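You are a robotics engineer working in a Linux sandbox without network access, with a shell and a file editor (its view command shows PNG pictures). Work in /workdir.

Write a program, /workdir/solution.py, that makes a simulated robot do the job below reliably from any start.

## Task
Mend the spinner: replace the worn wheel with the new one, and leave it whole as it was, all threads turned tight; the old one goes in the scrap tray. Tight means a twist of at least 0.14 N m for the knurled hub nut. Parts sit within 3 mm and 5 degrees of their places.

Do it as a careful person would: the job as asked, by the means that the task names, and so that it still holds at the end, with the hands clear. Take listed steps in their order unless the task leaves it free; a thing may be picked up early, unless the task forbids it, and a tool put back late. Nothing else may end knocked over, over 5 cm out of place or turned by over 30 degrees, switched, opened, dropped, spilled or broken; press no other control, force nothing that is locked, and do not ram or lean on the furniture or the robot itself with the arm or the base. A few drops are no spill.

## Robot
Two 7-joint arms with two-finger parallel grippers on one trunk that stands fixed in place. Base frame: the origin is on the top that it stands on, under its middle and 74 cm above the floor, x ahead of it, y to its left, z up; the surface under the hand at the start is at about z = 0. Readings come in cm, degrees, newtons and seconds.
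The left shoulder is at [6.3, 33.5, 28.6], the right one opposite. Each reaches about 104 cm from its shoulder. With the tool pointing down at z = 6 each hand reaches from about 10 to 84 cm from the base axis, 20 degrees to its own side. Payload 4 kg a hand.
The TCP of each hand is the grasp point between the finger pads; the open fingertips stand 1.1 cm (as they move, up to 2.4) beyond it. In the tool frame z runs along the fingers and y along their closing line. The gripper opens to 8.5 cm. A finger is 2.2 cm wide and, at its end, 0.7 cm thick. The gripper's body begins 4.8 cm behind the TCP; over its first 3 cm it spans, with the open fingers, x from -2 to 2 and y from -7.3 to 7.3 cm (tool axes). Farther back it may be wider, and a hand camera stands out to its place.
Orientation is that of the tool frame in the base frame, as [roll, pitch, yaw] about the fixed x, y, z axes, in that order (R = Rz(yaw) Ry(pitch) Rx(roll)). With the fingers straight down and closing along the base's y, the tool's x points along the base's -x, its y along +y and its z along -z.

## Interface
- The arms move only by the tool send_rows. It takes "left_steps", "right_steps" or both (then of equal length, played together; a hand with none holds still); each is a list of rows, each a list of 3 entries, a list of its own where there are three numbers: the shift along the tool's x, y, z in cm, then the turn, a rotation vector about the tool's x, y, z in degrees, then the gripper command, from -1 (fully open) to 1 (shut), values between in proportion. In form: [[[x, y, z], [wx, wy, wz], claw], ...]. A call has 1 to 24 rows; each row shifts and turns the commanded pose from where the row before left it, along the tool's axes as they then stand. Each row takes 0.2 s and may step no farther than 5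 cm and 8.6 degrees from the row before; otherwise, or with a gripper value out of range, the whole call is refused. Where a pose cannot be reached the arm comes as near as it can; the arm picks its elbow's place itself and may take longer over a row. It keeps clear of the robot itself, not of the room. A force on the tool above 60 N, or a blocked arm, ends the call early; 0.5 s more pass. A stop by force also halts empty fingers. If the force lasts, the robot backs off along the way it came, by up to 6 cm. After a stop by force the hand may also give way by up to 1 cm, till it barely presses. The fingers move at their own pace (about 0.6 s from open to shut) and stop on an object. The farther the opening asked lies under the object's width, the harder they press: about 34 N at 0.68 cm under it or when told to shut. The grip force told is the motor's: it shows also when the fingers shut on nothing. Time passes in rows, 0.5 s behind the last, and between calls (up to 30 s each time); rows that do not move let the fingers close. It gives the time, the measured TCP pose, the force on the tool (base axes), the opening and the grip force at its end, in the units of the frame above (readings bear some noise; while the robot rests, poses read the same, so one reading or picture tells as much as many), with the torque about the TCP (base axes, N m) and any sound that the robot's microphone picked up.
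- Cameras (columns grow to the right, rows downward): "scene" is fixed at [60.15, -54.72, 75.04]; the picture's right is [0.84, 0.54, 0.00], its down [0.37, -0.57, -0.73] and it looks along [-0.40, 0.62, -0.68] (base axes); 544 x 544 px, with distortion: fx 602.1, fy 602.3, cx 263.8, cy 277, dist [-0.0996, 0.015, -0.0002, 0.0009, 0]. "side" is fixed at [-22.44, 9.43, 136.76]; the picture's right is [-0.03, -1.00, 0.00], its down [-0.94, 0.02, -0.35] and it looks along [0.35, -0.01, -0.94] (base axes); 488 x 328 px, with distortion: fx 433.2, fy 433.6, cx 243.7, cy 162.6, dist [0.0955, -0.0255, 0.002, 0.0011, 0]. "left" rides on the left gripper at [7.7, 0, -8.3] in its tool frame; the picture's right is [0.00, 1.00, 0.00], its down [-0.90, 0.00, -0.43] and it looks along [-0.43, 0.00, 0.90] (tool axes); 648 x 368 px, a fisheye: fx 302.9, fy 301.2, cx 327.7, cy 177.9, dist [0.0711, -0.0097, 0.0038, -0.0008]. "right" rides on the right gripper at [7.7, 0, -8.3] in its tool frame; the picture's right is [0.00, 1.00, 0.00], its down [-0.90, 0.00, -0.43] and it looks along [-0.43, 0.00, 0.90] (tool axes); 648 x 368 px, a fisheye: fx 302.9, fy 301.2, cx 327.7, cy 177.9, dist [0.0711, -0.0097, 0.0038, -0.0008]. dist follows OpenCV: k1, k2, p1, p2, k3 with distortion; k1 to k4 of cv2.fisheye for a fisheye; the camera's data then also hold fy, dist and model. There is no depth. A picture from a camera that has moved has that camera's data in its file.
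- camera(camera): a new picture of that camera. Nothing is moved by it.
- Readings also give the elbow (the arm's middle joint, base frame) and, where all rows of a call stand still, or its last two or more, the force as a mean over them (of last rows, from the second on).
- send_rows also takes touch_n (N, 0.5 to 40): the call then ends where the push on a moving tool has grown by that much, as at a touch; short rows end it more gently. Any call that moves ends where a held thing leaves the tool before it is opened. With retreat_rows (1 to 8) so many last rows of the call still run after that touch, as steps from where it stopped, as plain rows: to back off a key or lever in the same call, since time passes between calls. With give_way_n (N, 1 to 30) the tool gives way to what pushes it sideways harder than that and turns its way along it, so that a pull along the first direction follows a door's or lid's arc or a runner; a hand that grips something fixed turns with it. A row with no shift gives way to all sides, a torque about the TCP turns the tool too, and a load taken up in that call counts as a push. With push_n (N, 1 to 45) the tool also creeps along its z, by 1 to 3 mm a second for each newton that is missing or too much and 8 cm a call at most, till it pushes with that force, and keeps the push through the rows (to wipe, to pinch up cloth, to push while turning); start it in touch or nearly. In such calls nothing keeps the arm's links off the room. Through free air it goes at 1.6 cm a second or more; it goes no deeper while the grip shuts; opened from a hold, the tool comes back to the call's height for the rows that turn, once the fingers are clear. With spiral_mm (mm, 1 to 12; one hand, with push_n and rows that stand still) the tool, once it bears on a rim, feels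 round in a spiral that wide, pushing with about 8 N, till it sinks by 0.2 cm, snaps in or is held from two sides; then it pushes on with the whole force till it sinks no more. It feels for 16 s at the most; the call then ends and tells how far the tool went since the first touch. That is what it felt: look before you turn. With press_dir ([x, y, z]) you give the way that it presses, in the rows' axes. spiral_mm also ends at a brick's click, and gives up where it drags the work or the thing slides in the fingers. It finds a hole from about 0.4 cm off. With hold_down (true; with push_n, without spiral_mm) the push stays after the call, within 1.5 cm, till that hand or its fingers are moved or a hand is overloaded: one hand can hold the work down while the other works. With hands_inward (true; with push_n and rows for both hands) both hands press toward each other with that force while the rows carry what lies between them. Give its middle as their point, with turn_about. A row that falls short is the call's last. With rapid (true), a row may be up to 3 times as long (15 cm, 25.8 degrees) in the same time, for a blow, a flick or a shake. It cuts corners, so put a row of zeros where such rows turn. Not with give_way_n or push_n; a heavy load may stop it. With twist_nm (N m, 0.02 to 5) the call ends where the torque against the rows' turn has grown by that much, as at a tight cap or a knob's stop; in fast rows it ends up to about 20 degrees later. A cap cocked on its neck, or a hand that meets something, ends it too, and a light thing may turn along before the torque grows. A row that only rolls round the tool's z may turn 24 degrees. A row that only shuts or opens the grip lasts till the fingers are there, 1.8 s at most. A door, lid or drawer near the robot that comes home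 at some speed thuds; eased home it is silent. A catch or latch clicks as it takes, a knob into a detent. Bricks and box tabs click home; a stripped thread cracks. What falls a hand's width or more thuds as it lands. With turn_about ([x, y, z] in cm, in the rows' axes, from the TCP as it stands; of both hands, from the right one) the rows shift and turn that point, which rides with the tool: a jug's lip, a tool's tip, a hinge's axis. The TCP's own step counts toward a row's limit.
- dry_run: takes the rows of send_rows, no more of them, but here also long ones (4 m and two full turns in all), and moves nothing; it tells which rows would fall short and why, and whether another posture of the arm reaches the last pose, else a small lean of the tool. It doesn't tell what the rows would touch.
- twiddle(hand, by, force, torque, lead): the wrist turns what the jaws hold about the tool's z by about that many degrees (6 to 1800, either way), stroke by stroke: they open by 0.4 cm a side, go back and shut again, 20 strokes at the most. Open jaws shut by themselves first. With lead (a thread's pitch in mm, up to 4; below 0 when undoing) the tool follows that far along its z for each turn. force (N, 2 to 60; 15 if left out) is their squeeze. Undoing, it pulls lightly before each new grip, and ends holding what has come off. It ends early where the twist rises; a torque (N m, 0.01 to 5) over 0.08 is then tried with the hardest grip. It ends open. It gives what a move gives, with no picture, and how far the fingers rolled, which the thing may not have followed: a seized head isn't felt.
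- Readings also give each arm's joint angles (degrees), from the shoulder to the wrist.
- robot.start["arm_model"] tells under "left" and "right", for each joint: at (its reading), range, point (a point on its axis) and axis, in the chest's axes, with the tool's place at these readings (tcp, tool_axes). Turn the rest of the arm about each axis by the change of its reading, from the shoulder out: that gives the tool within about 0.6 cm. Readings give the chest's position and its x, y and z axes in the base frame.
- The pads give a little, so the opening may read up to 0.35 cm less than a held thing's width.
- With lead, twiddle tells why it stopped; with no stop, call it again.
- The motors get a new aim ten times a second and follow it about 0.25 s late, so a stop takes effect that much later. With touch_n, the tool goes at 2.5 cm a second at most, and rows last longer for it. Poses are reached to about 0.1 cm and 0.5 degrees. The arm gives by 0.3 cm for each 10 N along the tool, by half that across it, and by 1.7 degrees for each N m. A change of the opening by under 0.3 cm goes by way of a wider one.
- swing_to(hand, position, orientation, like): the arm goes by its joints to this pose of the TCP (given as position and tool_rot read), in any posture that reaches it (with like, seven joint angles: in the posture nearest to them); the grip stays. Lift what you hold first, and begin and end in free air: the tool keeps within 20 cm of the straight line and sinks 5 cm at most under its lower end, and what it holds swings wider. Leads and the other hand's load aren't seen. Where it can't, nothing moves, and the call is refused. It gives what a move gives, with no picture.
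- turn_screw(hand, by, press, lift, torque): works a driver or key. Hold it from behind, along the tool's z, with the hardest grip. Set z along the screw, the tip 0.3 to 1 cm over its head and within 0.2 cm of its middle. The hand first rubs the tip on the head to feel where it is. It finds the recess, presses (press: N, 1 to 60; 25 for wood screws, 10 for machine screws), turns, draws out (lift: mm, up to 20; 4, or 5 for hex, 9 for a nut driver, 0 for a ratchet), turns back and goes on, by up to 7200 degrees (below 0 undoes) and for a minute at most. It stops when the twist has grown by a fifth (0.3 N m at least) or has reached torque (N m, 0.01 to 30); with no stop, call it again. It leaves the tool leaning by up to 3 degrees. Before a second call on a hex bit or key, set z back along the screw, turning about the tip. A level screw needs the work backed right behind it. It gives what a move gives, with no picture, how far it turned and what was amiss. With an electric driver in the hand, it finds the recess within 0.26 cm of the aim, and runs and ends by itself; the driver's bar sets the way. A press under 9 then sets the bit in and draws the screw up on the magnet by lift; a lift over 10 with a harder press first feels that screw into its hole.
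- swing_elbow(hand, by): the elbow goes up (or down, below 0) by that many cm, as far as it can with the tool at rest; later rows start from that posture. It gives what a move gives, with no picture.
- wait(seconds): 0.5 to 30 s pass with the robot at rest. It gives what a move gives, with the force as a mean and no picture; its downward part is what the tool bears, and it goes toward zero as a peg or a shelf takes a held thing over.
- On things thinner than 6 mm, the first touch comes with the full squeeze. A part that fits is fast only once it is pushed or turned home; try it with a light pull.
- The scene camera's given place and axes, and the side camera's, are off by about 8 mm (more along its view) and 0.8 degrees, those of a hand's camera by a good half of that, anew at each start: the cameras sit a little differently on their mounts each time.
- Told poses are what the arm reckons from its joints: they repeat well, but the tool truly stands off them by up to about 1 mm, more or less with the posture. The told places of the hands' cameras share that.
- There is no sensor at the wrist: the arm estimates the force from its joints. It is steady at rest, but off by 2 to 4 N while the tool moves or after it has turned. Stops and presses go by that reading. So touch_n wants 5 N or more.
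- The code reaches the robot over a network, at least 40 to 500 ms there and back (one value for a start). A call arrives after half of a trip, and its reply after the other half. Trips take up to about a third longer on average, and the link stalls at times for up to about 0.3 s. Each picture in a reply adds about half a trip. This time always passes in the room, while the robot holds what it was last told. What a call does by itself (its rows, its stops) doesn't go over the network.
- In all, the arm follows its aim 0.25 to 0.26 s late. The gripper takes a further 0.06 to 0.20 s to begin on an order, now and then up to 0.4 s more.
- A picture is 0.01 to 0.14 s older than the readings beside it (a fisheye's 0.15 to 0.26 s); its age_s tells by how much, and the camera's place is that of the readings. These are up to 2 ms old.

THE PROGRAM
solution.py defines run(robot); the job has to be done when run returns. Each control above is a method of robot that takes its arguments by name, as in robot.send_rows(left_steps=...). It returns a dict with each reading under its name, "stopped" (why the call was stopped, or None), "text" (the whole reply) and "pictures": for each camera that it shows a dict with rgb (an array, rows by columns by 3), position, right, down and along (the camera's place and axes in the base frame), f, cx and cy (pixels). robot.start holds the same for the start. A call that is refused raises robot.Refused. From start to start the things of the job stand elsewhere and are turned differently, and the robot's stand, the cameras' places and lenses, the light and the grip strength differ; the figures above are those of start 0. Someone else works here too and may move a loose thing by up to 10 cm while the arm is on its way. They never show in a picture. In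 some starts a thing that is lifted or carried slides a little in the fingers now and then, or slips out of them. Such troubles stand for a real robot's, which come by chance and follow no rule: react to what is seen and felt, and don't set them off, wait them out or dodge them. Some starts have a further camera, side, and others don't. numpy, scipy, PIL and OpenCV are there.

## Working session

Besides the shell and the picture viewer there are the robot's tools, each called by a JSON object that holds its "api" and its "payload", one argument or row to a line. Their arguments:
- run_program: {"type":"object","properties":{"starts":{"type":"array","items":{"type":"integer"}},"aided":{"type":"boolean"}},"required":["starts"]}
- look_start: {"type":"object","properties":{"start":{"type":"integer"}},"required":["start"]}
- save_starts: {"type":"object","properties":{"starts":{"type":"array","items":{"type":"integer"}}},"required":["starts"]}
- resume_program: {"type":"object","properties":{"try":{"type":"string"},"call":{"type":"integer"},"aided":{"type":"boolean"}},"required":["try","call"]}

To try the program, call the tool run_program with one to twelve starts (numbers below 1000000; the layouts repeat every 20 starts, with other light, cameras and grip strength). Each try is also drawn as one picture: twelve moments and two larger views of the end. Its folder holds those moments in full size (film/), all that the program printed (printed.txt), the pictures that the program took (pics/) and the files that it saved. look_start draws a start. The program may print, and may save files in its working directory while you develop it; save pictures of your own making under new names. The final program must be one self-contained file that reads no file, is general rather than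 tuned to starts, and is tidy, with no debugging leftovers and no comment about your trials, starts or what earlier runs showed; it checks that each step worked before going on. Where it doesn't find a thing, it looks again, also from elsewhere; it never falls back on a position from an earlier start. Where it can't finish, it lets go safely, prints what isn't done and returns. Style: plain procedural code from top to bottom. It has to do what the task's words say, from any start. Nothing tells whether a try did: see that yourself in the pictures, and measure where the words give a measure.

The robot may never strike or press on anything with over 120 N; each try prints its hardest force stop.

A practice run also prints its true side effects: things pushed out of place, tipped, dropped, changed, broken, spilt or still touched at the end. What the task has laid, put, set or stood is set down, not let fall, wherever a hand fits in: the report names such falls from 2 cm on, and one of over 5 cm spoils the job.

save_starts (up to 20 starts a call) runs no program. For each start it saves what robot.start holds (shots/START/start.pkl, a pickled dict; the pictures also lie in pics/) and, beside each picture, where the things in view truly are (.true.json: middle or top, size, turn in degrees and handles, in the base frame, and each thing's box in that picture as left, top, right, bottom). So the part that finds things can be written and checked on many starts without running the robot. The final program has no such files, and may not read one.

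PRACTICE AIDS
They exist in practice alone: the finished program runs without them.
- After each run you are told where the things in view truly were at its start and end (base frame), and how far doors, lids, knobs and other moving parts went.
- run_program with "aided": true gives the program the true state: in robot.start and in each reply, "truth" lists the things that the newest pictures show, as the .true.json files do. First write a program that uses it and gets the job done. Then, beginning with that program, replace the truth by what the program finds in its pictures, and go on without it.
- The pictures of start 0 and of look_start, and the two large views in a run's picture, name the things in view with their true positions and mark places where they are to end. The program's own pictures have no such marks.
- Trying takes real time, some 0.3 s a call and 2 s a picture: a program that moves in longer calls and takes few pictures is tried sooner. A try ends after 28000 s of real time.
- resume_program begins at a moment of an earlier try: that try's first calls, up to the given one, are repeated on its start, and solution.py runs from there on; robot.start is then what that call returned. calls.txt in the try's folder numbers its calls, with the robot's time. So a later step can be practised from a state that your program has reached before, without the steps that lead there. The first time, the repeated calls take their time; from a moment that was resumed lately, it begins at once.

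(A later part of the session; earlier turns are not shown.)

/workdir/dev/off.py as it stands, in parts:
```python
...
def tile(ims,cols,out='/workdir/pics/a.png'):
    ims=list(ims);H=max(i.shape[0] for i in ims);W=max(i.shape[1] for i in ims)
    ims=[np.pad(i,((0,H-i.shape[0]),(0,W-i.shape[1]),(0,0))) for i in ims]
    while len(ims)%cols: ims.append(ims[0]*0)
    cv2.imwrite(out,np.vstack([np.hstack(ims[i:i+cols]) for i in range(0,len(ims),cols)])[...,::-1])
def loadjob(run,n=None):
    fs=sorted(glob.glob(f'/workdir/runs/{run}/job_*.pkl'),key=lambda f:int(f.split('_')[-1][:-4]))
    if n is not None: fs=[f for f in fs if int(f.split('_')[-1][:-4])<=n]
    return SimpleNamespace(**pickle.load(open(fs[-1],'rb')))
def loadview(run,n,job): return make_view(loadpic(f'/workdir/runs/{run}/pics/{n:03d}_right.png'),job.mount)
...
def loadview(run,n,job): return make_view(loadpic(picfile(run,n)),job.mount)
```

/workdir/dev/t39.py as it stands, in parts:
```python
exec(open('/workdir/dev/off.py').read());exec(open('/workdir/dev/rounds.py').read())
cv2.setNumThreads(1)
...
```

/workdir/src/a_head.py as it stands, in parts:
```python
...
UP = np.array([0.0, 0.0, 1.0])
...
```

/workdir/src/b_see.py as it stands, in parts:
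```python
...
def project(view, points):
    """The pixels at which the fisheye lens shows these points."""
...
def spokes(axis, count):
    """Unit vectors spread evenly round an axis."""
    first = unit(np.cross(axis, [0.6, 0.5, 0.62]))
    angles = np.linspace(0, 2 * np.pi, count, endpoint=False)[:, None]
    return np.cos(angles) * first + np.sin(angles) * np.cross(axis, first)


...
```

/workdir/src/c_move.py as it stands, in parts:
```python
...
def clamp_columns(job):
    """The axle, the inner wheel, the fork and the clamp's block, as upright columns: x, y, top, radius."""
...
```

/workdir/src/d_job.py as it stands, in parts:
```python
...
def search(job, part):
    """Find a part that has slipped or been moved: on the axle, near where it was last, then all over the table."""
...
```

```bash
cd /workdir && dev/lg 024_start59 74 175 nut | cut -c1-220; ls runs/024_start59; cat runs/024_start59/printed.txt | tail -5
```

```text
#74 rows4 [21.94 2.15 10.92 -216 0.2 -0.2] Fz-1.8 w 3.76
#75 rows15 [22.1 2.03 10.93 -24 -0.2 -0.1] Fz0.5 w 2.51
#76 rows1 [22.1 2.04 11.12 -24 -0.2 -0.1] Fz-2.6 w 2.51
#77 rows3 T [21.93 2.13 11.61 -24 -0.1 0.1] Fz-0.2 w 2.51
#78 rows1 [21.91 2.13 11.58 -24 -0.1 0.1] Fz-0.1 w 2.51
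#79 rows5 [21.93 2.07 12.02 -24 -0.1 0.1] Fz-0.6 w 2.51
>park hub nut 
choose [22.04 14.06 2.5 -120 -0.12 0]
#81 rows22 [22.08 10.9 13.97 -95.1 -0.1 0] Fz0.5 w 0.0 stopped in row 12 (right hand): the held thing left the tool {'heard': 'thud'}
#82 rows1 [22.1 10.89 13.98 -95 -0.1 0] Fz0.4 w 0.59
#83 rows1 [22.1 10.89 13.98 -95 -0.1 0] Fz0.4 w 0.59
>search hub nut 
>felt_on_axle hub nut 
#84 rows7 [22.04 2.11 14.02 -95 -0.1 0] Fz0.8 w 1.29
#85 rows12 T [22.02 2.04 10.52 -95 -0.2 0] Fz1.1 w 1.29
<felt_on_axle = False
>look_round hub nut [22.03 6.44 11] 
choose [20.3 7.44 14 -30 0 0]
#87 rows14 [20.31 7.46 14 -29.8 0.1 -0] Fz-0.4 w 8.51
#88 cam 
choose [23.03 8.17 14 -120 0 0]
#90 rows17 [23.05 8.19 14.01 -119.7 -0.1 -0.2] Fz-0.7 w 8.51
#91 cam 
choose [23.77 5.44 14 -210 0 0]
#93 rows17 [23.81 5.41 14.02 -209.7 -0.2 0] Fz-0.1 w 8.51
#94 cam 
>look_round hub nut [19.31 -7.29 0.98] 
choose [17.58 -6.29 14 -30 0 0]
#96 rows24 [17.55 -6.31 14.02 -30.1 -0 0.2] Fz-0.4 w 8.51
#97 rows4 [17.54 -6.31 14 -30.3 -0 0.1] Fz-0.1 w 8.51
#98 cam 
choose [20.31 -5.56 14 -120 0 0]
#100 rows17 [20.33 -5.54 14.05 -119.9 -0.1 0.1] Fz-1.0 w 8.51
#101 cam 
choose [21.05 -8.29 14 -210 0 0]
#103 rows17 [21.07 -8.27 14.01 -209.9 -0.2 0.1] Fz-0.5 w 8.51
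#104 cam 
#105 rows4 [20.98 -8.29 30.07 -209.9 -0.2 -0.2] Fz-0.8 w 8.51
#106 swing_to {'hand': 'right'} [33.45 0.02 38.18 -0.2 25 0.1] Fz0.6 w 8.51
#107 rows1 [33.44 0.02 38.18 -0.2 25 0.1] Fz0.7 w 0.0
#108 cam nut [11.0,68.6,1.1] y61 t79
#109 swing_to {'hand': 'right'} [31.43 13.05 33.2 -0.2 25 0] Fz-0.2 w 0.0
#110 rows1 [31.46 13 33.23 -0.2 25 0.1] Fz0.1 w 0.0
#111 cam nut [11.0,68.6,1.1] y61 t79
#112 swing_to {'hand': 'right'} [21.35 18.07 31.28 -0.1 24.9 0] Fz-0.7 w 0.0
#113 rows1 [21.48 17.99 31.19 -0.2 25 0.1] Fz-0.5 w 0.0
#114 cam nut [11.0,68.6,1.1] y61 t79
#115 swing_to {'hand': 'right'} [33.5 -14.06 34.25 0.1 25 0] Fz0.6 w 0.0
#116 rows1 [33.5 -14.01 34.23 0.1 25 0] Fz0.3 w 0.0
#117 cam nut [11.0,68.6,1.1] y61 t79
>look_round hub nut [39.32 14.99 2.48] 
choose [33.39 18.42 18.83 -30 -15 0]
#119 rows14 [33.4 18.44 18.74 -30.1 -15.1 -0] Fz-1.0 w 8.51
#120 cam 
choose [36.41 9.94 30.5 -120 15 0]
#122 rows17 [36.48 9.94 30.51 -120.1 15.1 -0.1] Fz-0.5 w 8.51
#123 cam nut [11.0,68.6,1.1] y61 t79
choose [36.34 14.99 19.87 -180 15 0]
#125 rows13 [36.33 15.03 19.9 -180 15 0.1] Fz-0.8 w 8.51
#126 cam nut [11.0,68.6,1.1] y61 t79
>look_round hub nut [36.42 16.42 1.22] 
choose [31.83 19.07 13.04 -30 -15 0]
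#128 rows24 [31.82 19.06 13.06 -30.1 -14.8 -0] Fz0.5 w 8.51
#129 rows1 [31.82 19.06 13.07 -30.1 -14.8 -0] Fz0.3 w 8.51
#130 cam 
choose [33.83 14.93 19.87 -150 15 0]
#132 rows21 [33.83 14.96 19.83 -149.9 15.2 -0] Fz-0.8 w 8.51
#133 cam nut [11.0,68.6,1.1] y61 t79
choose [33.83 17.91 19.87 -210 15 0]
#135 rows13 [33.83 17.86 19.82 -210.1 14.9 -0] Fz-0.7 w 8.51
#136 cam nut [11.0,68.6,1.1] y61 t79
>look_round hub nut [36.21 9.15 0.87] 
choose [31.63 11.8 13.04 -30 -15 0]
#138 rows24 [31.68 11.82 14.02 -29.9 -15 -0] Fz-0.2 w 8.51
#139 rows4 [31.6 11.82 13.02 -30 -15 -0] Fz0.4 w 8.51
#140 cam 
choose [37.21 10.88 31 -120 0 0]
#142 rows17 [37.19 10.95 31.02 -119.9 -0.2 0.1] Fz-0.4 w 8.51
#143 cam 
choose [33.63 10.64 19.87 -210 15 0]
#145 rows17 [33.67 10.67 19.86 -209.9 14.8 -0.2] Fz-0.7 w 8.51
#146 cam nut [11.0,68.6,1.1] y61 t79
>look_round hub nut [21.97 2.1] 
choose [20.24 3.1 14 -30 0 0]
#148 rows24 [20.19 3.15 14.04 -29.9 -0.2 0.1] Fz-1.3 w 8.51
#149 rows4 [20.18 3.18 14.04 -30.1 -0.2 0.1] Fz-1.3 w 8.51
#150 cam 
choose [22.97 3.83 14 -120 0 0]
#152 rows17 [22.98 3.86 14.03 -119.9 0 -0.1] Fz0.3 w 8.51
#153 cam 
choose [23.71 1.1 14 -210 0 0]
#155 rows17 [23.72 1.11 14 -210 -0.2 0.2] Fz-0.8 w 8.51
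#156 cam 
>look_round hub nut [27.1 -24.5] 
choose [25.37 -23.5 14 -30 0 0]
#158 rows24 [25.36 -23.52 14.03 -30.1 -0.1 0.4] Fz-0.4 w 8.51
#159 rows4 [25.36 -23.48 14.02 -30.3 -0.2 0.2] Fz-0.5 w 8.51
#160 cam 
choose [28.1 -22.77 14 -120 0 0]
#162 rows17 [28.11 -22.76 14.07 -119.9 0 -0.1] Fz-0.1 w 8.51
#163 cam 
choose [28.83 -25.5 14 -210 0 0]
#165 rows17 [28.8 -25.47 14.04 -209.9 -0.1 0.1] Fz0.5 w 8.51
#166 cam 
>withdraw 
#167 rows1 [28.8 -25.47 14.04 -209.9 -0.1 0.1] Fz0.6 w 8.51
#168 rows6 [28.75 -25.48 25.1 -209.8 0 -0.1] Fz-1.7 w 8.51
#169 cam 
calls.txt
film
film.png
first.pkl
job_117.pkl
job_126.pkl
job_136.pkl
job_146.pkl
job_15.pkl
job_156.pkl
job_166.pkl
job_2.pkl
job_20.pkl
job_28.pkl
job_79.pkl
job_83.pkl
job_85.pkl
job_94.pkl
log.txt
pics
printed.txt
solution.py
truth_101.pkl
truth_104.pkl
truth_108.pkl
truth_11.pkl
truth_111.pkl
truth_114.pkl
truth_117.pkl
truth_120.pkl
truth_123.pkl
truth_126.pkl
truth_13.pkl
truth_130.pkl
truth_133.pkl
truth_136.pkl
truth_140.pkl
truth_143.pkl
truth_146.pkl
truth_15.pkl
truth_150.pkl
truth_153.pkl
truth_156.pkl
truth_160.pkl
truth_163.pkl
truth_166.pkl
truth_169.pkl
truth_25.pkl
truth_28.pkl
truth_5.pkl
truth_7.pkl
truth_88.pkl
truth_9.pkl
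truth_91.pkl
truth_94.pkl
truth_98.pkl
Stopped: the hub nut cannot be found.
Not done: take off the hub nut, take off the bush, scrap the worn wheel, fit the new wheel, fit the bush, screw on the hub nut, fit the hub cap.
sim 421.7 real 400 calls 169
```

```bash
cd /workdir && dev/lg 023_start40 79 190 nut | cut -c1-200; ls runs/023_start40/pics | head -40; cat dev/off.py | head -80
```

```text
#79 rows4 [16.95 7.03 11.95 -24.3 -0.1 -0] Fz-0.4 w 2.52
>park hub nut 
choose [21.01 -4.98 2.52 -120 -0.01 0]
#81 rows22 [18.57 2.26 14.07 -62.7 -0 0.1] Fz-1.9 w 0.0 stopped in row 9 (right hand): the held thing left the tool
#82 rows1 [18.56 2.28 14.05 -62.5 0 0.1] Fz-2.0 w 0.6
#83 rows1 [18.56 2.28 14.06 -62.6 0 0.1] Fz-2.0 w 0.6
>search hub nut 
>felt_on_axle hub nut 
#84 rows6 [17.02 7.01 13.99 -62.6 0 0.1] Fz-0.7 w 1.27
#85 rows12 T [16.99 7.08 10.51 -62.6 0 0.1] Fz1.1 w 1.27
<felt_on_axle = False
>look_round hub nut [17.78 4.63 10.99] 
choose [16.05 5.63 14 -30 0 0]
#87 rows10 [16.02 5.68 14 -30.1 0.1 0] Fz0.6 w 8.52
#88 cam nut [19.3,2.6,1.5] y16 t180
choose [18.78 6.36 14 -120 0 0]
#90 rows17 [18.76 6.45 13.92 -119.9 -0.2 -0.1] Fz0.8 w 8.52
#91 cam nut [19.3,2.6,1.5] y16 t180
choose [19.51 3.63 14 -210 0 0]
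#93 rows17 [19.52 3.66 14.01 -209.9 -0.1 -0.1] Fz-0.4 w 8.52
#94 cam nut [19.3,2.6,1.5] y16 t180
>take hub nut 0 
choose [19.45 2.4 3.74 -45 -15 0]
#96 rows24 [19.44 2.36 9.03 -45.1 -15.1 0.1] Fz2.3 w 3.84
#97 rows3 [19.45 2.35 7.75 -45.1 -15.1 0.2] Fz2.7 w 3.84
#98 cam 
fit [0 0 1] = ([20.13 1.67 1.54] 0.215)
#99 rows1 [19.46 2.36 7.76 -45.1 -15 0.2] Fz2.2 w 4.44
#100 rows3 [19.44 2.35 14.04 -45.1 -15 0.3] Fz0.9 w 4.44
>search hub nut 
>felt_on_axle hub nut 
#101 rows6 [17.05 7.04 14.07 -45 -0.1 -0.1] Fz1.5 w 1.32
#102 rows12 T [17.04 7.01 10.49 -45 -0.2 -0.1] Fz0.1 w 1.32
<felt_on_axle = False
>look_round hub nut [19.25 2.6 1.54] 
choose [17.52 3.6 14 -30 0 0]
#104 rows7 [17.5 3.6 14.04 -30.1 0.2 -0.1] Fz-0.7 w 8.52
#105 cam nut [19.3,2.6,1.5] y16 t180
choose [20.25 4.33 14 -120 0 0]
#107 rows17 [20.26 4.29 13.98 -119.9 0 -0.2] Fz-2.3 w 8.52
#108 cam nut [19.3,2.6,1.5] y16 t180
choose [20.98 1.6 14 -210 0 0]
#110 rows17 [20.94 1.58 14.01 -210 -0 -0.2] Fz-2.3 w 8.52
#111 cam nut [19.3,2.6,1.5] y16 t180
>take hub nut 0 
choose [19.33 2.92 3.73 -105 15 0]
#113 rows20 [19.29 2.88 9.74 -105.1 14.9 0.1] Fz-1.7 w 3.79
#114 cam nut [19.3,2.6,1.5] y16 t180
fit [0 0 1] = ([19.22 2.58 1.52] 0.775) err [-0.08 -0.02 0.02]
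#115 rows4 [19.3 2.89 9.76 -105.1 14.9 0.1] Fz-2.1 w 3.79
#116 rows16 T [19.37 2.77 8.76 -105.1 14.9 0.1] Fz1.2 w 3.79 TOUCH
#117 rows13 T [19.32 2.78 8.79 -105.1 14.9 0.1] Fz2.2 w 3.79 TOUCH
#118 rows4 [19.35 3.01 9.71 -105.1 14.9 0.1] Fz-1.1 w 3.79
>take hub nut 0 
#119 dry_run4 SHORT right hand would fall short: row 4 (row 4: joint 4 at its end (1 is at the shoulder); short by 3.5 cm and 16.0 degrees; no clear posture reaches the l
choose [19.43 2.37 3.73 -225 15 0]
#121 rows22 [19.41 2.37 7.64 -224.8 14.8 0.2] Fz0.3 w 3.79
#122 cam nut [19.3,2.6,1.5] y16 t180
fit [0 0 1] = ([19.26 2.66 1.52] 0.656) err [-0.04 0.06 0.02]
#123 rows4 [19.49 2.45 7.72 -224.9 14.7 -0.3] Fz0.4 w 3.79
#124 rows10 T [19.51 2.41 7.25 -225 14.8 -0.3] Fz0.6 w 3.76 TOUCH
#125 rows9 T [19.55 2.43 7.25 -225 14.7 -0.3] Fz1.9 w 3.76 TOUCH
#126 rows4 [19.37 2.42 7.7 -224.9 15.3 0.2] Fz0.2 w 3.79
>take hub nut 0 
#127 dry_run9 SHORT right hand would fall short: row 9 (row 9: joint 4 at its end (1 is at the shoulder); short by 3.4 cm and 15.0 degrees; no clear posture reaches the l
choose [19.26 2.37 3.74 -90 30 0]
#129 rows24 [19.18 2.38 9.69 -90 29.9 -0.2] Fz0.6 w 3.79
#130 cam nut [19.3,2.6,1.5] y16 t180
fit [0 0 1] = ([19.24 2.57 1.52] 0.787) err [-0.06 -0.03 0.02]
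#131 rows4 [19.25 2.26 9.64 -90 29.9 -0.2] Fz-0.1 w 3.79
#132 rows15 T [19.21 2.22 7.8 -90 29.9 -0.2] Fz0.0 w 3.79 TOUCH
#133 rows11 T [19.16 2.19 6.77 -90 29.9 -0.2] Fz0.7 w 3.79 TOUCH
#134 rows8 T [19.2 2.19 6.77 -90.1 29.9 -0.2] Fz0.6 w 3.79 TOUCH
#135 rows5 [19.23 2.43 9.73 -89.8 30.1 0.2] Fz-0.6 w 3.79
>take hub nut 0 
#136 dry_run5 SHORT right hand would fall short: row 5 (row 5: joint 4 at its end (1 is at the shoulder); short by 3.3 cm and 15.0 degrees; no clear posture reaches the l
choose [19.24 2.57 3.58 -105 0 0]
#138 rows12 [19.2 2.6 9.59 -104.9 0.1 0.1] Fz0.3 w 3.79
#139 cam nut [19.3,2.6,1.5] y16 t180
fit [0 0 1] = ([19.28 2.64 1.52] 0.547) err [-0.02 0.04 0.02]
#140 rows4 [19.27 2.67 9.6 -104.9 0.2 0.1] Fz0.0 w 3.79
#141 rows16 T [19.25 2.64 8.81 -104.9 0.2 0.1] Fz2.8 w 3.79 TOUCH
#142 rows14 T [19.24 2.57 5.1 -104.8 0.1 0.1] Fz-0.3 w 3.79 TOUCH
#143 rows4 T [19.31 2.6 5.11 -104.8 0.2 0.1] Fz0.4 w 3.79 TOUCH
#144 rows6 [19.23 2.65 9.52 -105.3 0.1 0.1] Fz-1.4 w 3.79
>take hub nut 0 
#145 dry_run4 SHORT right hand would fall short: row 4 (row 4: joint 4 at its end (1 is at the shoulder); short by 3.2 cm and 14.0 degrees; no clear posture reaches the l
choose [19.35 2.92 3.73 -105 15 0]
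#147 rows9 [19.29 2.95 9.74 -105.3 14.6 -0.1] Fz0.1 w 3.79
#148 cam nut [19.3,2.6,1.5] y16 t180
fit [0 0 1] = ([19.23 2.58 1.52] 0.743) err [-0.07 -0.02 0.02]
#149 rows4 [19.25 2.87 9.69 -104.8 15 0.2] Fz1.0 w 3.79
#150 rows15 T [19.28 2.83 8.8 -104.8 15 0.1] Fz0.4 w 3.79 TOUCH
#151 rows13 T [19.31 2.78 8.79 -104.8 15 0.1] Fz1.3 w 3.79 TOUCH
#152 rows4 [19.35 3.04 9.74 -105.3 15 0.1] Fz-0.9 w 3.79
>take hub nut 0 
#153 dry_run4 SHORT right hand would fall short: row 4 (row 4: joint 4 at its end (1 is at the shoulder); short by 3.3 cm and 15.0 degrees; no clear posture reaches the l
choose [19.23 2.58 3.58 -45 0 0]
#155 rows15 [19.17 2.65 7.51 -45 0.1 -0.2] Fz1.8 w 3.79
#156 cam nut [19.3,2.6,1.5] y16 t180
fit [0 0 1] = ([19.31 2.53 1.52] 0.394) err [0.01 -0.07 0.02]
#157 rows4 [19.28 2.6 7.54 -45 0.1 -0.2] Fz0.7 w 3.79
#158 rows10 T [19.42 2.52 7.44 -45 0.1 -0.1] Fz1.9 w 3.79 TOUCH
#159 rows4 [19.16 2.56 7.53 -45 0.1 -0.2] Fz0.3 w 3.79
>take hub nut 0 
#160 dry_run5 SHORT right hand would fall short: row 5 (row 5: joint 4 at its end (1 is at the shoulder); short by 3.3 cm and 15.0 degrees; no clear posture reaches the l
choose [19.03 2.6 3.73 -195 -15 0]
#162 rows24 [18.95 2.63 9.94 -195.1 -14.6 0] Fz-0.5 w 3.79
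#163 rows2 [18.94 2.6 9.71 -195.1 -14.6 -0.1] Fz-1.2 w 3.79
#164 cam nut [19.3,2.6,1.5] y16 t180
fit [0 0 1] = ([19.34 2.6 1.52] 0.569) err [0.04 0 0.02]
#165 rows4 [19.03 2.68 9.73 -195 -15 -0.3] Fz-1.1 w 3.79
#166 rows16 T [19.06 2.64 8.84 -195 -15 -0.4] Fz1.6 w 3.79 TOUCH
#167 rows13 T [19.05 2.67 8.83 -195.1 -14.9 -0.7] Fz2.2 w 3.79 TOUCH
#168 rows4 [18.97 2.65 9.57 -194.9 -15 0.5] Fz-0.5 w 3.79
>take hub nut 0 
#169 dry_run8 SHORT right hand would fall short: row 8 (row 8: joint 4 at its end (1 is at the shoulder); short by 3.1 cm and 14.0 degrees; no clear posture reaches the l
choose [19.34 2.6 3.58 -225 0 0]
#171 rows12 [19.35 2.58 7.56 -224.9 0 0.6] Fz0.1 w 3.79
#172 cam nut [19.3,2.6,1.5] y16 t180
fit [0 0 1] = ([19.24 2.65 1.52] 0.616) err [-0.06 0.05 0.02]
#173 rows4 [19.28 2.67 7.59 -224.9 0 0] Fz-0.7 w 3.79
#174 rows11 T [19.27 2.69 7.44 -224.9 0 0] Fz0.6 w 3.79 TOUCH
#175 rows10 T [19.28 2.72 7.44 -224.9 0 0] Fz-0.2 w 3.79 TOUCH
#176 rows4 [19.29 2.57 7.52 -224.9 0 0.1] Fz-0.6 w 3.79
>take hub nut 0 
#177 dry_run9 SHORT right hand would fall short: row 9 (row 9: joint 4 at its end (1 is at the shoulder); short by 3.3 cm and 15.0 degrees; no clear posture reaches the l
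choose [19.45 2.44 3.73 -45 -15 0]
#179 rows24 [19.45 2.45 14.05 -52.9 -14.4 0.1] Fz1.9 w 3.79
#180 rows6 [19.45 2.39 7.75 -45.2 -15.2 -0.1] Fz1.2 w 3.79
#181 cam 
fit [0 0 1] = ([19.74 1.74 1.52] 0.206)
#182 rows4 [19.46 2.39 7.77 -44.8 -15.2 -0.1] Fz1.0 w 3.79
#183 rows11 T [19.48 2.4 7.24 -44.8 -15.3 -0] Fz1.2 w 3.79 TOUCH
#184 rows9 T [19.47 2.42 7.24 -44.7 -15.2 -0.1] Fz0.8 w 3.76 TOUCH
#185 rows4 [19.47 2.38 7.65 -45.2 -14.7 -0.1] Fz-1.2 w 3.79
>take hub nut 0 
#186 dry_run5 SHORT right hand would fall short: row 5 (row 5: joint 4 at its end (1 is at the shoulder); short by 3.3 cm and 15.0 degrees; no clear posture reaches the l
choose [19.45 2.44 3.73 -225 15 0]
#188 rows24 [19.44 2.46 14.06 -217.3 13.8 0.1] Fz-1.8 w 3.79
#189 rows6 [19.45 2.45 7.72 -225.1 15.1 0] Fz-1.4 w 3.79
#190 cam nut [19.3,2.6,1.5] y16 t180
fit [0 0 1] = ([19.25 2.66 1.52] 0.614) err [-0.05 0.06 0.02]
000_left.json
000_left.png
000_right.json
000_right.png
000_scene.json
000_scene.png
000_side.json
000_side.png
006_right.json
006_right.png
009_right.json
009_right.png
011_right.json
011_right.png
014_right.json
014_right.png
016_right.json
016_right.png
019_right.json
019_right.png
032_right.json
032_right.png
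036_right.json
036_right.png
114_right.json
114_right.png
118_right.json
118_right.png
121_right.json
121_right.png
126_right.json
126_right.png
134_right.json
134_right.png
137_right.json
137_right.png
141_right.json
141_right.png
145_right.json
145_right.png
# offline helpers
import glob,json,pickle,sys,time
import numpy as np,cv2
np.set_printoptions(precision=2,suppress=True,linewidth=200)
exec(''.join(open(f).read() for f in sorted(glob.glob('/workdir/src/*.py'))))
def loadpic(png):
    d=json.load(open(png[:-4]+'.json'));d=d.get('camera',d) if isinstance(d.get('camera'),dict) else d
    d['rgb']=cv2.imread(png)[...,::-1].copy()
    if 'f' not in d: d['f']=d['fx']
    return d
def draw(view,part,p,im,axis=UP,col=(255,0,255),sc=1,off=(0,0)):
    for x,y in project(view,p+outline(part,view.eye-p,axis)[0]): cv2.circle(im,(int((x-off[0]+.5)*sc),int((y-off[1]+.5)*sc)),1 if sc>1 else 0,col,-1)
def crop(view,part,p,axis=UP,half=60,sc=2,text='',dots=True):
    c=project(view,np.array(p,float)).round().astype(int)
    im=cv2.getRectSubPix(np.uint8(view.picture['rgb']),(2*half+1,2*half+1),(float(c[0]),float(c[1])))
    im=cv2.resize(im,None,fx=sc,fy=sc,interpolation=cv2.INTER_CUBIC)
    if dots: draw(view,part,p,im,axis,sc=sc,off=c-half)
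    cv2.putText(im,text,(2,12),0,.42,(0,255,255),1);return im
def tile(ims,cols,out='/workdir/pics/a.png'):
    ims=list(ims);H=max(i.shape[0] for i in ims);W=max(i.shape[1] for i in ims)
    ims=[np.pad(i,((0,H-i.shape[0]),(0,W-i.shape[1]),(0,0))) for i in ims]
    while len(ims)%cols: ims.append(ims[0]*0)
    cv2.imwrite(out,np.vstack([np.hstack(ims[i:i+cols]) for i in range(0,len(ims),cols)])[...,::-1])
def loadjob(run,n=None):
    fs=sorted(glob.glob(f'/workdir/runs/{run}/job_*.pkl'),key=lambda f:int(f.split('_')[-1][:-4]))
    if n is not None: fs=[f for f in fs if int(f.split('_')[-1][:-4])<=n]
    return SimpleNamespace(**pickle.load(open(fs[-1],'rb')))
def loadview(run,n,job): return make_view(loadpic(f'/workdir/runs/{run}/pics/{n:03d}_right.png'),job.mount)
def truth(run,n): return pickle.load(open(f'/workdir/runs/{run}/truth_{n}.pkl','rb'))
def shots(run): return sorted(int(f.split('_')[-1][:-4]) for f in glob.glob(f'/workdir/runs/{run}/truth_*.pkl'))
def picfile(run,n):
    ns=shots(run);fs=sorted(glob.glob(f'/workdir/runs/{run}/pics/*.png'),key=lambda f:int(f.split('/')[-1].split('_')[0]))
    return fs[len(fs)-len(ns)+ns.index(n)]
def loadview(run,n,job): return make_view(loadpic(picfile(run,n)),job.mount)
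```

```bash
cd /workdir && cat > dev/t40.py <<'E'
exec(open('/workdir/dev/off.py').read())
run='023_start40';job=loadjob(run,94)
print(job.axle,job.plate.middle,job.plate.sides)
print(clamp_columns(job))
ims=[]
for n in (88,91,94,114,122,130):
    v=loadview(run,n,job);im=np.uint8(v.picture['rgb']).copy()
    for c in clamp_columns(job):
        pts=c[:3]+c[3]*spokes(UP,40)
        for x,y in project(v,pts): cv2.circle(im,(int(x),int(y)),1,(255,0,255),-1)
    cv2.putText(im,str(n),(2,12),0,.5,(0,255,255),1)
    ims.append(im)
tile(ims,2)
E
python dev/t40.py
```

```text
[16.99  7.04] [20.5  6.9] [[ 1.  0.]
 [-0.  1.]]
[[16.99  7.04  8.7   0.4 ]
 [16.99  7.04  4.    2.8 ]
 [20.99  6.04  4.6   1.5 ]
 [24.29  4.04  5.2   2.2 ]
 [24.29  7.04  5.2   2.2 ]]
```

View /workdir/pics/a.png

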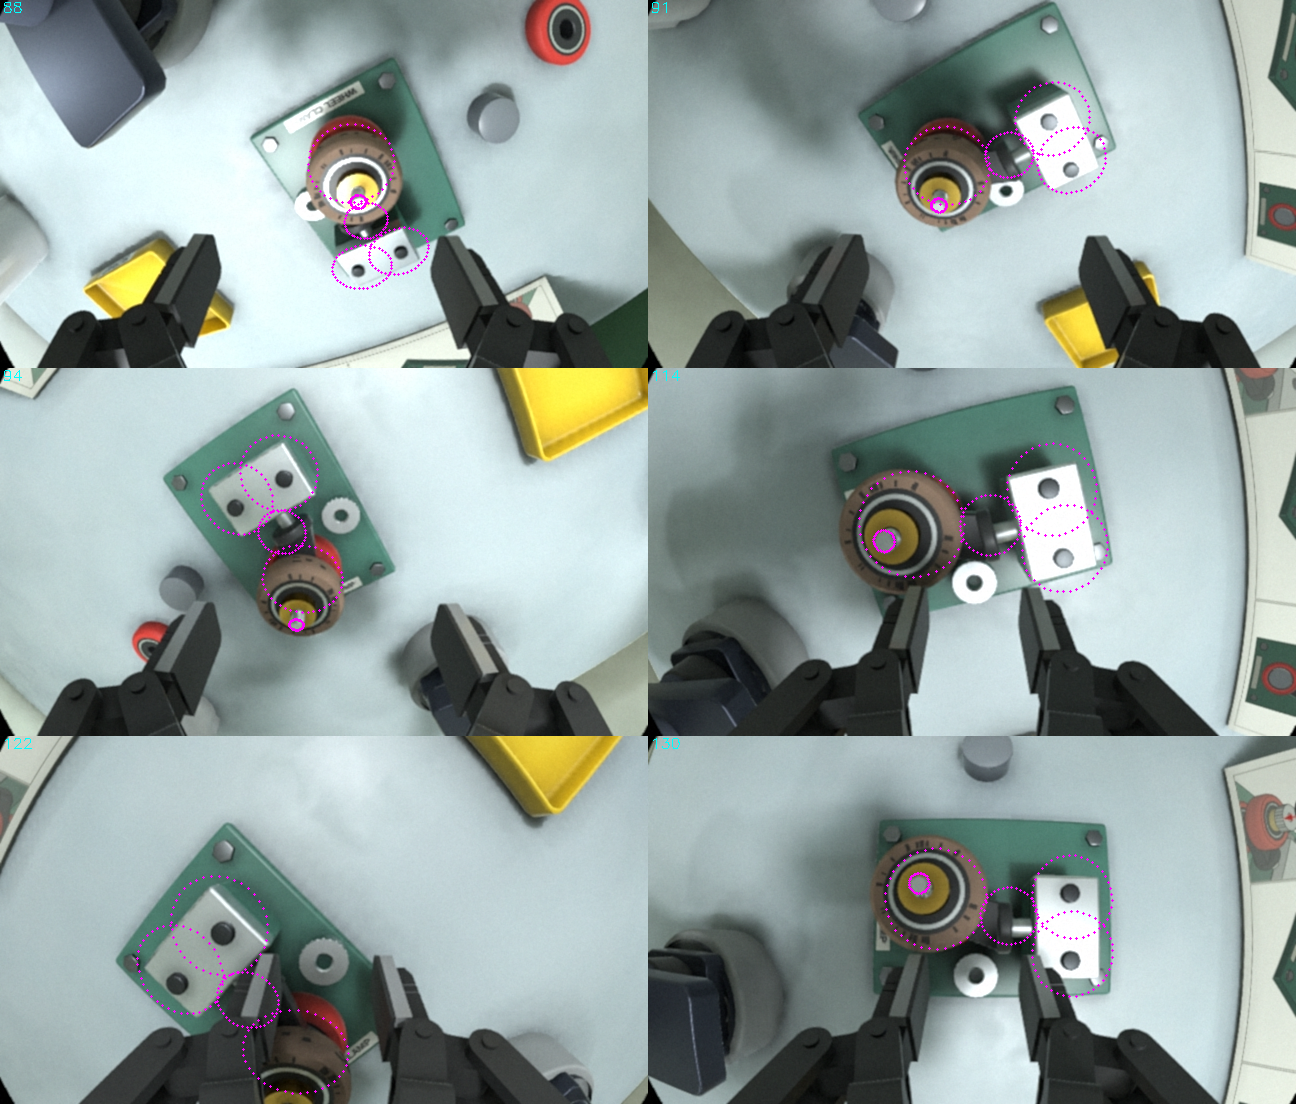

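```bash
cd /workdir && cat dev/e; cat dev/lg; cat dev/inject.py; cat dev/build.py; ls dev; ls runs | awk -F_ '{print $1}' | uniq -c | tr '\n' ' '
```

```text
#!/bin/bash
/workdir/dev/ev "$@" | sed -E 's/ look@[0-9]+//g; s/ spiral@[0-9]+/ sp/g; s/( take@[0-9]+)( take@[0-9]+){2,}/\1…/g' | grep -vE '\] (sp ?)+$' | sed -z 's/\n *\[hub nut mount\] tw/ tw/g' | cut -c1-600
#!/usr/bin/env python3
# lg RUN FROM TO [thing]: compact log between call numbers
import sys,re
run,a,b=sys.argv[1],int(sys.argv[2]),int(sys.argv[3]);thing=sys.argv[4] if len(sys.argv)>4 else None
n=0;short=0
for l in open(f'/workdir/runs/{run}/log.txt'):
    l=re.sub(r'\s+',' ',l.strip());m=re.match(r'#(\d+)',l)
    if m: n=int(m.group(1))
    if not a<=n<=b or re.match(r'#\d+ dry_run\d* ok|<(take|park|mount|lower|scrap|suspects|make_out)|SLIPPED',l): continue
    if 'SHORT' in l:
        short+=1
        if short>1: continue
    else:
        if short>1: print(f'  ({short} short)')
        short=0
    if ' camera ' in l:
        parts=l.split('} ',1)[-1].split(' | ');l=f'#{n} cam '+' | '.join(p for p in parts if (p.startswith(thing) if thing else not p.startswith('tray')))
    l=re.sub(r' F \[[^]]*, ([^],]*)\] Tz \S+',r' Fz\1',l);l=re.sub(r' g \d+ j7 \S+ ez \d+','',l);l=re.sub(r"\{'touch_n': [\d.]+\}",'T',l);l=re.sub(r"\{'head pan[^}]*\}",'',l)
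    l=re.sub(r' t\d+ \[',' [',l);l=re.sub(r'<choose_pose.*= ','choose ',l);l=re.sub(r'<fit .*axis=','fit ',l);l=re.sub(r'\[call \d+\]','',l)
    l=l.replace(', ',',').replace('[ ','[').replace(' ]',']').replace('; the commanded pose is now the measured one','').replace('. ',' ').replace('.]',']')
    print(l[:190])

# ---- practice drops of my own
_travel = travel
_rng = [None, 0]
def travel(job, goal):
    if _rng[0] is None: _rng[0] = np.random.default_rng(int(_time.time() * 1000) % 2**31)
    r = _rng[0]
    if job.held and _rng[1] < 3 and abs(job.pose[4]) < 20 and abs(goal[4]) < 20 and not job.held.lacking and r.random() < (0.6 if job.held.part is NUT else 0.25):
        _rng[1] += 1
        mid = at_height(job.pose + r.uniform(0.0, 0.7) * (goal - job.pose), 14)
        mid[3] = WORK_YAW; mid[4] = r.uniform(-25, 25)
        _travel(job, mid)
        _log('INJECT')
        job.robot.send_rows(right_steps=[[[0, 0, 0], [0, 0, 0], -1]] * 3)
        set_opening(job, 0)
    _travel(job, goal)
import glob,sys
src=''.join(open(f).read() for f in sorted(glob.glob('/workdir/src/*.py')))
if 'final' not in sys.argv:
    src+='''
_BOTH='survey bring park scrap mount take search look_round felt_on_axle lower_onto_axle unscrew_nut screw_nut withdraw'.split()
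_RESULT='let_go borne_twist fit calibrate find_rectangle choose_pose suspects'.split()
'''+open('/workdir/dev/harness.py').read()
    for f in sys.argv[1:]: src+=open(f).read()
open('/workdir/solution.py','w').write(src)
compile(src,'solution.py','exec')
print(len(src.splitlines()),'lines')
bench.py
build.py
e
ed.py
ev
exp1.py
exp10.py
exp11.py
harness.py
inject.py
lg
lib0.py
lib1.py
mont.py
off.py
rounds.py
t20.py
t21.py
t22.py
t23.py
t24.py
t25.py
t26.py
t27.py
t28.py
t29.py
t30.py
t31.py
t32.py
t33.py
t34.py
t35.py
t36.py
t37.py
t38.py
t39.py
t40.py
undef.py
vis0.py
      1 002       1 003       1 004       1 005       1 006       1 007       1 008       1 009      12 010       4 011       1 012       1 013       4 014       4 015       1 016       1 017       8 018       8 019       1 020       8 021      12 022      12 023      12 024 
```

```bash
cd /workdir && cat dev/harness.py 2>/dev/null | head -150; grep -n "cam" runs/024_start59/log.txt | head -12 | cut -c1-400
```

```text
# ======== development harness ========
import time as _time, traceback as _tb, pickle as _pk, functools as _ft
_L = {'f': None, 'depth': 0, 'n': 0, 't': 0, 'truth': {}, 't0': _time.time(), 'cap': 3000}
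np.set_printoptions(precision=2, suppress=True, linewidth=250)
def _log(*a):
    print('  ' * _L['depth'] + ' '.join(map(str, a)), file=_L['f'], flush=True)
def _s(x):
    if isinstance(x, SimpleNamespace):
        if hasattr(x, 'middle'): return f'{x.name}@{x.middle}'
        return getattr(x, 'name', '')
    if isinstance(x, (float, np.floating)): return '%.3f' % x
    if isinstance(x, np.ndarray): return str(x) if x.size < 10 else f'<{x.shape}>'
    if isinstance(x, (list, tuple)): return '(' + ' '.join(map(_s, x)) + ')' if len(x) < 7 else f'<{len(x)}>'
    if callable(x): return x.__name__
    return str(x)[:80]
def _wrap(name, both):
    f = globals()[name]
    @_ft.wraps(f)
    def g(*a, **k):
        for x in a:
            if isinstance(x, SimpleNamespace) and hasattr(x, 'robot'): _L['job'] = x
        args = ' '.join(filter(None, map(_s, a))) + ''.join(f' {q}={_s(v)}' for q, v in k.items())
        if both:
            _log(f'>{name} {args} [call {_L["n"]}]'); _L['depth'] += 1
            if 'job' in _L:
                _pk.dump({q: v for q, v in vars(_L['job']).items() if q not in ('robot', 'first_views')}, open(f'job_{_L["n"]}.pkl', 'wb'))
                if hasattr(_L['job'], 'first_views') and 'fv' not in _L:
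                    _L['fv'] = 1; _pk.dump([v.picture for v in _L['job'].first_views], open('first.pkl', 'wb'))
        if name in ('lower_onto_axle', 'let_go') and _L['truth'] and _L['job'].held:
            j = _L['job']; j.robot.camera(camera='right')
            for n, t in _L['truth'].items():
                if j.held.part.name in n: _log('INHAND', name, n, rotation_of(j.pose).inv().apply(t['centre'] - held_place(j)), 'tilt', t['tilt'])
        try: r = f(*a, **k)
        except Slipped:
            _log('SLIPPED in', name); raise
        finally:
            if both: _L['depth'] -= 1
        extra = ''
        if name == 'fit':
            if len(a[0]) > 1 or a[3] in (0.1, 0.3): return r
            for n, t in _L['truth'].items():
                if a[1].name in n: extra = f' err {r[0] - t["centre"]}'
        if r is not None and name != 'look_round': _log(f'<{name} {"" if both else args} = {_s(r)}{extra}')
        return r
    globals()[name] = g
for _n in _BOTH:
    if _n in globals(): _wrap(_n, True)
for _n in _RESULT:
    if _n in globals(): _wrap(_n, False)
class _Proxy:
    def __init__(s, r): s.r = r; s.start = r.start; s.Refused = r.Refused
    def __getattr__(s, name):
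        def call(**k):
            _L['n'] += 1
            if _time.time() - _L['t0'] > _L['cap'] and not _L.get('over'):
                _L['over'] = True; raise TimeoutError('harness time cap')
            try: r = getattr(s.r, name)(**k)
            except s.r.Refused as e:
                _log(f'#{_L["n"]} {name} REFUSED {e}'); raise
            opts = {q: v for q, v in k.items() if not q.endswith('steps') and q not in ('like', 'orientation', 'position')}
            head = f'#{_L["n"]} {name.replace("send_rows", "rows")}{len(k.get("right_steps", [])) or ""} {opts or ""}'
            if name == 'camera':
                _L['truth'] = {t['name']: t for t in r.get('truth', []) if 'centre' in t and t['name'] != 'leaflet'}
                _log(head, ' | '.join(f'{n.split()[-1] if "wheel" not in n else n.split()[0]} {t["centre"]} y{t["yaw"]:.0f} t{t["tilt"]}' for n, t in _L['truth'].items()))
                _pk.dump(_L['truth'], open(f'truth_{_L["n"]}.pkl', 'wb'))
            elif name == 'dry_run':
                _log(head, 'SHORT ' + r['text'][:150].replace('\n', ' ') if 'fall short' in r['text'] else 'ok')
            else:
                _L['t'] = r['t']
                ex = {q: v for q, v in r.items() if not q.startswith(('left_', 'right_', 'chest', 'right joints', 'left joints', 'stopped in')) and q not in ('text', 'pictures', 't', 'stopped', 'truth', 'arm_model')}
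                st = r['stopped'] or ''
                if 'as much as was asked' in st and 'force' in st: st = 'TOUCH'
                _log(head, f't{r["t"]:.0f}', measured(SimpleNamespace(reading=r)), 'F', r['right_force'], 'Tz', r['right_ft_torque'][2], 'w', r['right_gripper_width'], 'g', round(r['right_gripper_force']), 'j7', r['right_joint angles'][6], 'ez', round(r['right_elbow'][2]), st, ex or '')
            return r
        return call
_run = run
def run(robot):
    _L['f'] = open('log.txt', 'w'); t0 = _time.time(); p = _Proxy(robot)
    try: _run(p)
    except Exception:
        _log(_tb.format_exc()); print(_tb.format_exc()[-600:])
    p.camera(camera='right')
    print('sim', _L['t'], 'real', round(_time.time() - t0), 'calls', _L['n'])

def _resume(robot, path):
    job = SimpleNamespace(**_pk.load(open(path, 'rb')))
    job.first_views = [make_view(q, job.mount) for q in _pk.load(open(path.rsplit('/', 1)[0] + '/first.pkl', 'rb'))]
    job.robot = robot; job.reading = robot.wait(seconds=0.5); job.pose = measured(job)
    for p in (CAP, NUT, BUSH, NEW_WHEEL, WORN_WHEEL):
        if job.held and job.held.part.name == p.name: job.held.part = p
    return job
6:  #5 camera {'camera': 'right'} new [32.2, 23.3, 1.0] y136 t0 | cap [22.0, 2.0, 8.0] y-90 t0 | worn [22.0, 2.0, 5.8] y-90 t0
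10:  #7 camera {'camera': 'right'} new [32.2, 23.3, 1.0] y136 t0 | cap [22.0, 2.0, 8.0] y-90 t0 | worn [22.0, 2.0, 5.8] y-90 t0 | tray [27.0, -25.0, 1.3] y-90 t0
13:  #9 camera {'camera': 'right'} new [32.2, 23.3, 1.0] y136 t0 | cap [22.0, 2.0, 8.0] y-90 t0 | worn [22.0, 2.0, 5.8] y-90 t0 | tray [27.0, -25.0, 1.3] y-90 t0
16:  #11 camera {'camera': 'right'} new [32.2, 23.3, 1.0] y136 t0 | cap [22.0, 2.0, 8.0] y-90 t0 | worn [22.0, 2.0, 5.8] y-90 t0 | tray [27.0, -25.0, 1.3] y-90 t0
19:  #13 camera {'camera': 'right'} new [32.2, 23.3, 1.0] y136 t0 | cap [22.0, 2.0, 8.0] y-90 t0 | worn [22.0, 2.0, 5.8] y-90 t0 | tray [27.0, -25.0, 1.3] y-90 t0
22:  #15 camera {'camera': 'right'} new [32.2, 23.3, 1.0] y136 t0 | cap [22.0, 2.0, 8.0] y-90 t0 | worn [22.0, 2.0, 5.8] y-90 t0 | tray [27.0, -25.0, 1.3] y-90 t0
45:    #25 camera {'camera': 'right'} new [32.2, 23.3, 1.0] y136 t0 | bush [22.0, 2.0, 6.7] y-90 t0 | nut [22.0, 2.0, 8.1] y-90 t0 | cap [20.0, -9.1, 1.1] y-90 t0 | worn [22.0, 2.0, 5.8] y-90 t0 | tray [27.0, -25.0, 1.3] y-90 t0
49:    #28 camera {'camera': 'right'} new [32.2, 23.3, 1.0] y136 t0 | bush [22.0, 2.0, 6.7] y-90 t0 | nut [22.0, 2.0, 8.1] y-90 t0 | cap [20.0, -9.1, 1.1] y-90 t0 | worn [22.0, 2.0, 5.8] y-90 t0 | tray [27.0, -25.0, 1.3] y-90 t0
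123:      #88 camera {'camera': 'right'} new [32.2, 23.3, 1.0] y136 t0 | bush [22.0, 2.0, 6.7] y-90 t0 | cap [20.0, -9.1, 1.1] y-90 t0 | worn [22.0, 2.0, 5.8] y-90 t0 | tray [27.0, -25.0, 1.3] y-90 t0
127:      #91 camera {'camera': 'right'} new [32.2, 23.3, 1.0] y136 t0 | bush [22.0, 2.0, 6.7] y-90 t0 | cap [20.0, -9.1, 1.1] y-90 t0 | worn [22.0, 2.0, 5.8] y-90 t0 | tray [27.0, -25.0, 1.3] y-90 t0
131:      #94 camera {'camera': 'right'} new [32.2, 23.3, 1.0] y136 t0 | bush [22.0, 2.0, 6.7] y-90 t0 | cap [20.0, -9.1, 1.1] y-90 t0 | worn [22.0, 2.0, 5.8] y-90 t0 | tray [27.0, -25.0, 1.3] y-90 t0
138:      #98 camera {'camera': 'right'} new [32.2, 23.3, 1.0] y136 t0 | bush [22.0, 2.0, 6.7] y-90 t0 | cap [20.0, -9.1, 1.1] y-90 t0 | worn [22.0, 2.0, 5.8] y-90 t0 | tray [27.0, -25.0, 1.3] y-90 t0
```

```bash
cd /workdir && cat > dev/drops <<'E'
#!/usr/bin/env python3
# where dropped parts landed
import glob,re,sys
for d in sorted(glob.glob('/workdir/runs/*')):
    if len(sys.argv)>1 and d.split('/')[-1][:3] not in sys.argv[1:]: continue
    try: L=open(d+'/log.txt').read().splitlines()
    except: continue
    part=None;axle=None;out=[]
    for i,l in enumerate(L):
        m=re.search(r'>bring (.*?) (park|scrap|mount)',l)
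        if m: part=m.group(1);step=m.group(2)
        if axle is None:
            m=re.search(r'cap \[([-\d.]+), ([-\d.]+), 8.0',l)
            if m: axle=[float(m.group(1)),float(m.group(2))]
        inj='INJECT' in l
        if ('held thing left' in l or inj) and part:
            key=part.split()[-1] if 'wheel' not in part else part.split()[0]
            at=re.search(r't\d+ \[([^]]*)\]',l if not inj else L[i-1])
            at=[round(float(v)) for v in at.group(1).split()[:3]] if at else None
            land='?'
            for k in L[i:]:
                m=re.search(key+r' \[([-\d.]+), ([-\d.]+), ([-\d.]+)\] y\S+ t(\d+)',k) if ' camera ' in k else None
                if m: land=f'({float(m.group(1))-axle[0]:.1f},{float(m.group(2))-axle[1]:.1f},{m.group(3)}) t{m.group(4)}';break
            if at: at=[round(at[0]-axle[0]),round(at[1]-axle[1]),at[2]]
            out.append(f'{"INJ " if inj else ""}{key}/{step} {at}->{land}')
    if out: print(d.split('/')[-1],'OK ' if 'mended' in open(d+'/printed.txt').read() else 'BAD',' ; '.join(out))
E
chmod +x dev/drops; dev/drops
```

```text
015_start3 BAD bush/mount [-2, 9, 14]->(10.2,17.0,1.0) t90
015_start8 BAD new/mount [4, 14, 14]->(0.6,13.3,1.0) t0 ; nut/mount [-2, 15, 14]->(-9.2,20.1,0.5) t0
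018_start5 BAD new/mount [0, 0, 14]->(-18.3,2.7,1.0) t180
019_start10 BAD INJ bush/park [-3, -7, 14]->(-6.8,-7.8,0.9) t180 ; bush/park [-3, -11, 11]->(-3.7,-7.4,1.0) t90
019_start12 BAD INJ cap/park [0, -2, 14]->(-13.1,26.0,1.8) t90
019_start13 BAD INJ cap/park [0, -1, 14]->(-107.8,-17.5,-72.2) t90
019_start14 BAD INJ bush/park [-3, 7, 14]->(-11.6,8.0,0.9) t180
019_start15 BAD INJ cap/park [0, -1, 14]->(-1.4,-16.8,1.8) t90
019_start17 BAD bush/park [0, 1, 13]->(1.1,21.1,0.9) t0 ; INJ worn/scrap [3, -15, 14]->(5.4,-11.6,1.0) t180 ; INJ worn/scrap [-1, 25, 14]->(0.1,26.9,1.0) t180 ; INJ worn/scrap [2, 9, 14]->(-5.5,17.8,1.0) t180 ; bush/mount [1, 12, 14]->(3.9,19.5,0.9) t180
019_start23 BAD INJ cap/park [-2, -6, 14]->(11.8,-12.8,1.1) t180
021_start10 BAD INJ cap/park [-9, 4, 14]->(-3.6,13.2,1.1) t180 ; INJ nut/park [-2, 10, 14]->(-2.1,10.0,0.5) t0 ; INJ nut/park [-2, 11, 14]->(-3.7,7.1,1.0) t153 ; INJ nut/park [-3, 8, 14]->(-3.9,13.0,1.3) t90
021_start12 BAD INJ worn/scrap [0, -1, 14]->(-0.9,-16.5,1.0) t0 ; INJ new/mount [2, 18, 14]->(3.7,18.6,1.0) t0 ; INJ bush/mount [-7, 11, 14]->(-6.2,12.7,1.0) t90 ; INJ nut/mount [0, 8, 14]->(-11.6,16.9,1.3) t90
021_start13 BAD INJ cap/park [-2, -4, 14]->(-22.4,-35.1,1.8) t91
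021_start14 OK  INJ cap/park [-2, -8, 14]->(4.4,-8.8,1.1) t180 ; INJ bush/park [-3, 5, 14]->(-0.1,10.7,0.9) t67 ; INJ worn/scrap [0, 0, 14]->(4.9,9.4,1.0) t0 ; INJ worn/scrap [6, -25, 14]->(7.4,-23.0,1.4) t0
021_start15 BAD INJ cap/park [-3, -10, 14]->(-7.0,-16.6,1.8) t90 ; INJ nut/park [0, 3, 14]->(0.3,4.2,1.5) t180 ; INJ nut/park [0, 11, 14]->(-2.6,8.8,0.5) t180 ; INJ bush/park [4, 6, 14]->(4.6,11.1,0.9) t180
021_start17 OK  INJ cap/park [-2, 2, 14]->(-11.2,14.7,1.1) t0 ; INJ nut/park [4, 11, 14]->(3.3,10.0,0.5) t0 ; INJ worn/scrap [2, -9, 14]->(-5.6,-20.2,1.0) t180 ; INJ worn/scrap [-1, 28, 14]->(0.9,26.6,1.0) t0
021_start23 OK  INJ nut/park [-2, -9, 14]->(-6.8,-20.7,0.5) t0 ; INJ bush/park [1, 2, 14]->(4.7,16.9,0.9) t67 ; INJ new/mount [3, 8, 14]->(2.7,11.2,2.1) t30 ; INJ bush/mount [5, 11, 14]->(6.8,8.4,1.0) t90
021_start25 BAD INJ nut/park [0, 0, 14]->(2.6,-7.3,1.3) t90
022_start20 OK  INJ cap/park [0, 2, 14]->(7.1,12.2,1.1) t180 ; INJ nut/park [2, -6, 14]->(1.3,-8.1,0.5) t180 ; INJ new/mount [1, 19, 14]->(1.7,19.8,1.0) t0
022_start21 BAD INJ new/mount [-9, 12, 14]->(-9.1,11.7,1.0) t180 ; INJ new/mount [-5, 6, 14]->(-123.8,-2.9,-71.2) t90
022_start22 BAD INJ nut/park [2, 3, 14]->(11.3,10.4,0.5) t180 ; INJ nut/mount [6, 8, 14]->(9.1,12.7,0.5) t180 ; INJ nut/mount [6, 8, 14]->(5.6,7.4,0.5) t180
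022_start24 OK  INJ cap/park [-1, -4, 14]->(4.7,-13.0,1.1) t0 ; INJ nut/park [-6, 3, 14]->(-8.7,-3.2,0.5) t180 ; INJ nut/park [-13, 4, 14]->(-15.2,2.3,0.5) t180
022_start26 BAD INJ nut/park [0, 2, 14]->(1.5,10.3,0.5) t0 ; INJ new/mount [2, 18, 14]->(5.1,21.2,1.0) t180 ; INJ bush/mount [-2, 4, 14]->(-5.8,-0.7,0.9) t180
022_start27 BAD INJ nut/park [0, 4, 14]->(-0.1,5.2,2.3) t90 ; INJ bush/park [-6, -3, 14]->(-3.2,-8.1,1.0) t90 ; INJ worn/scrap [2, -10, 14]->(5.1,-8.5,1.5) t12
022_start28 OK  INJ nut/park [0, 0, 14]->(-8.1,-0.1,0.5) t0 ; INJ nut/mount [7, 11, 14]->(6.5,11.6,0.5) t0 ; INJ nut/mount [5, 9, 14]->(3.3,7.1,1.0) t154
022_start29 BAD INJ nut/park [0, -2, 14]->(-16.9,-14.9,0.5) t180 ; INJ nut/park [-10, -14, 14]->(-11.8,-15.6,0.5) t0
022_start30 OK  INJ worn/scrap [3, -15, 14]->(1.2,-16.6,1.0) t0 ; INJ new/mount [5, 16, 14]->(1.1,12.2,1.6) t166 ; INJ new/mount [0, 5, 14]->(-14.0,22.4,1.0) t180
022_start36 OK  INJ cap/park [1, 5, 14]->(14.6,25.0,1.1) t0 ; INJ nut/park [-5, 3, 14]->(-11.0,4.7,0.5) t0 ; INJ nut/park [-10, 5, 14]->(-10.6,4.5,0.5) t0
022_start38 BAD INJ cap/park [-2, 0, 14]->(-13.5,-2.8,1.1) t0 ; INJ cap/park [-12, -3, 14]->(-8.4,4.9,1.1) t180 ; INJ nut/park [-2, -4, 14]->(0.7,-4.4,1.5) t0
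023_start40 BAD nut/park [2, -5, 14]->(2.3,-4.4,1.5) t180
023_start42 OK  bush/park [-10, 2, 9]->(-7.2,2.8,0.9) t67 ; worn/scrap [3, -17, 14]->(-3.3,-17.8,1.0) t0 ; bush/mount [-2, 0, 14]->(-9.4,6.3,1.0) t90 ; nut/mount [8, 11, 13]->(7.9,11.1,0.5) t0
023_start48 OK  new/mount [-3, 11, 14]->(-6.1,18.8,1.0) t0
024_start54 OK  bush/mount [-3, -9, 14]->(-2.9,-10.9,0.9) t67
024_start56 OK  new/mount [-22, 6, 14]->(-21.6,-0.7,1.0) t180
024_start59 BAD nut/park [0, 9, 14]->(-11.0,66.6,1.1) t79
```

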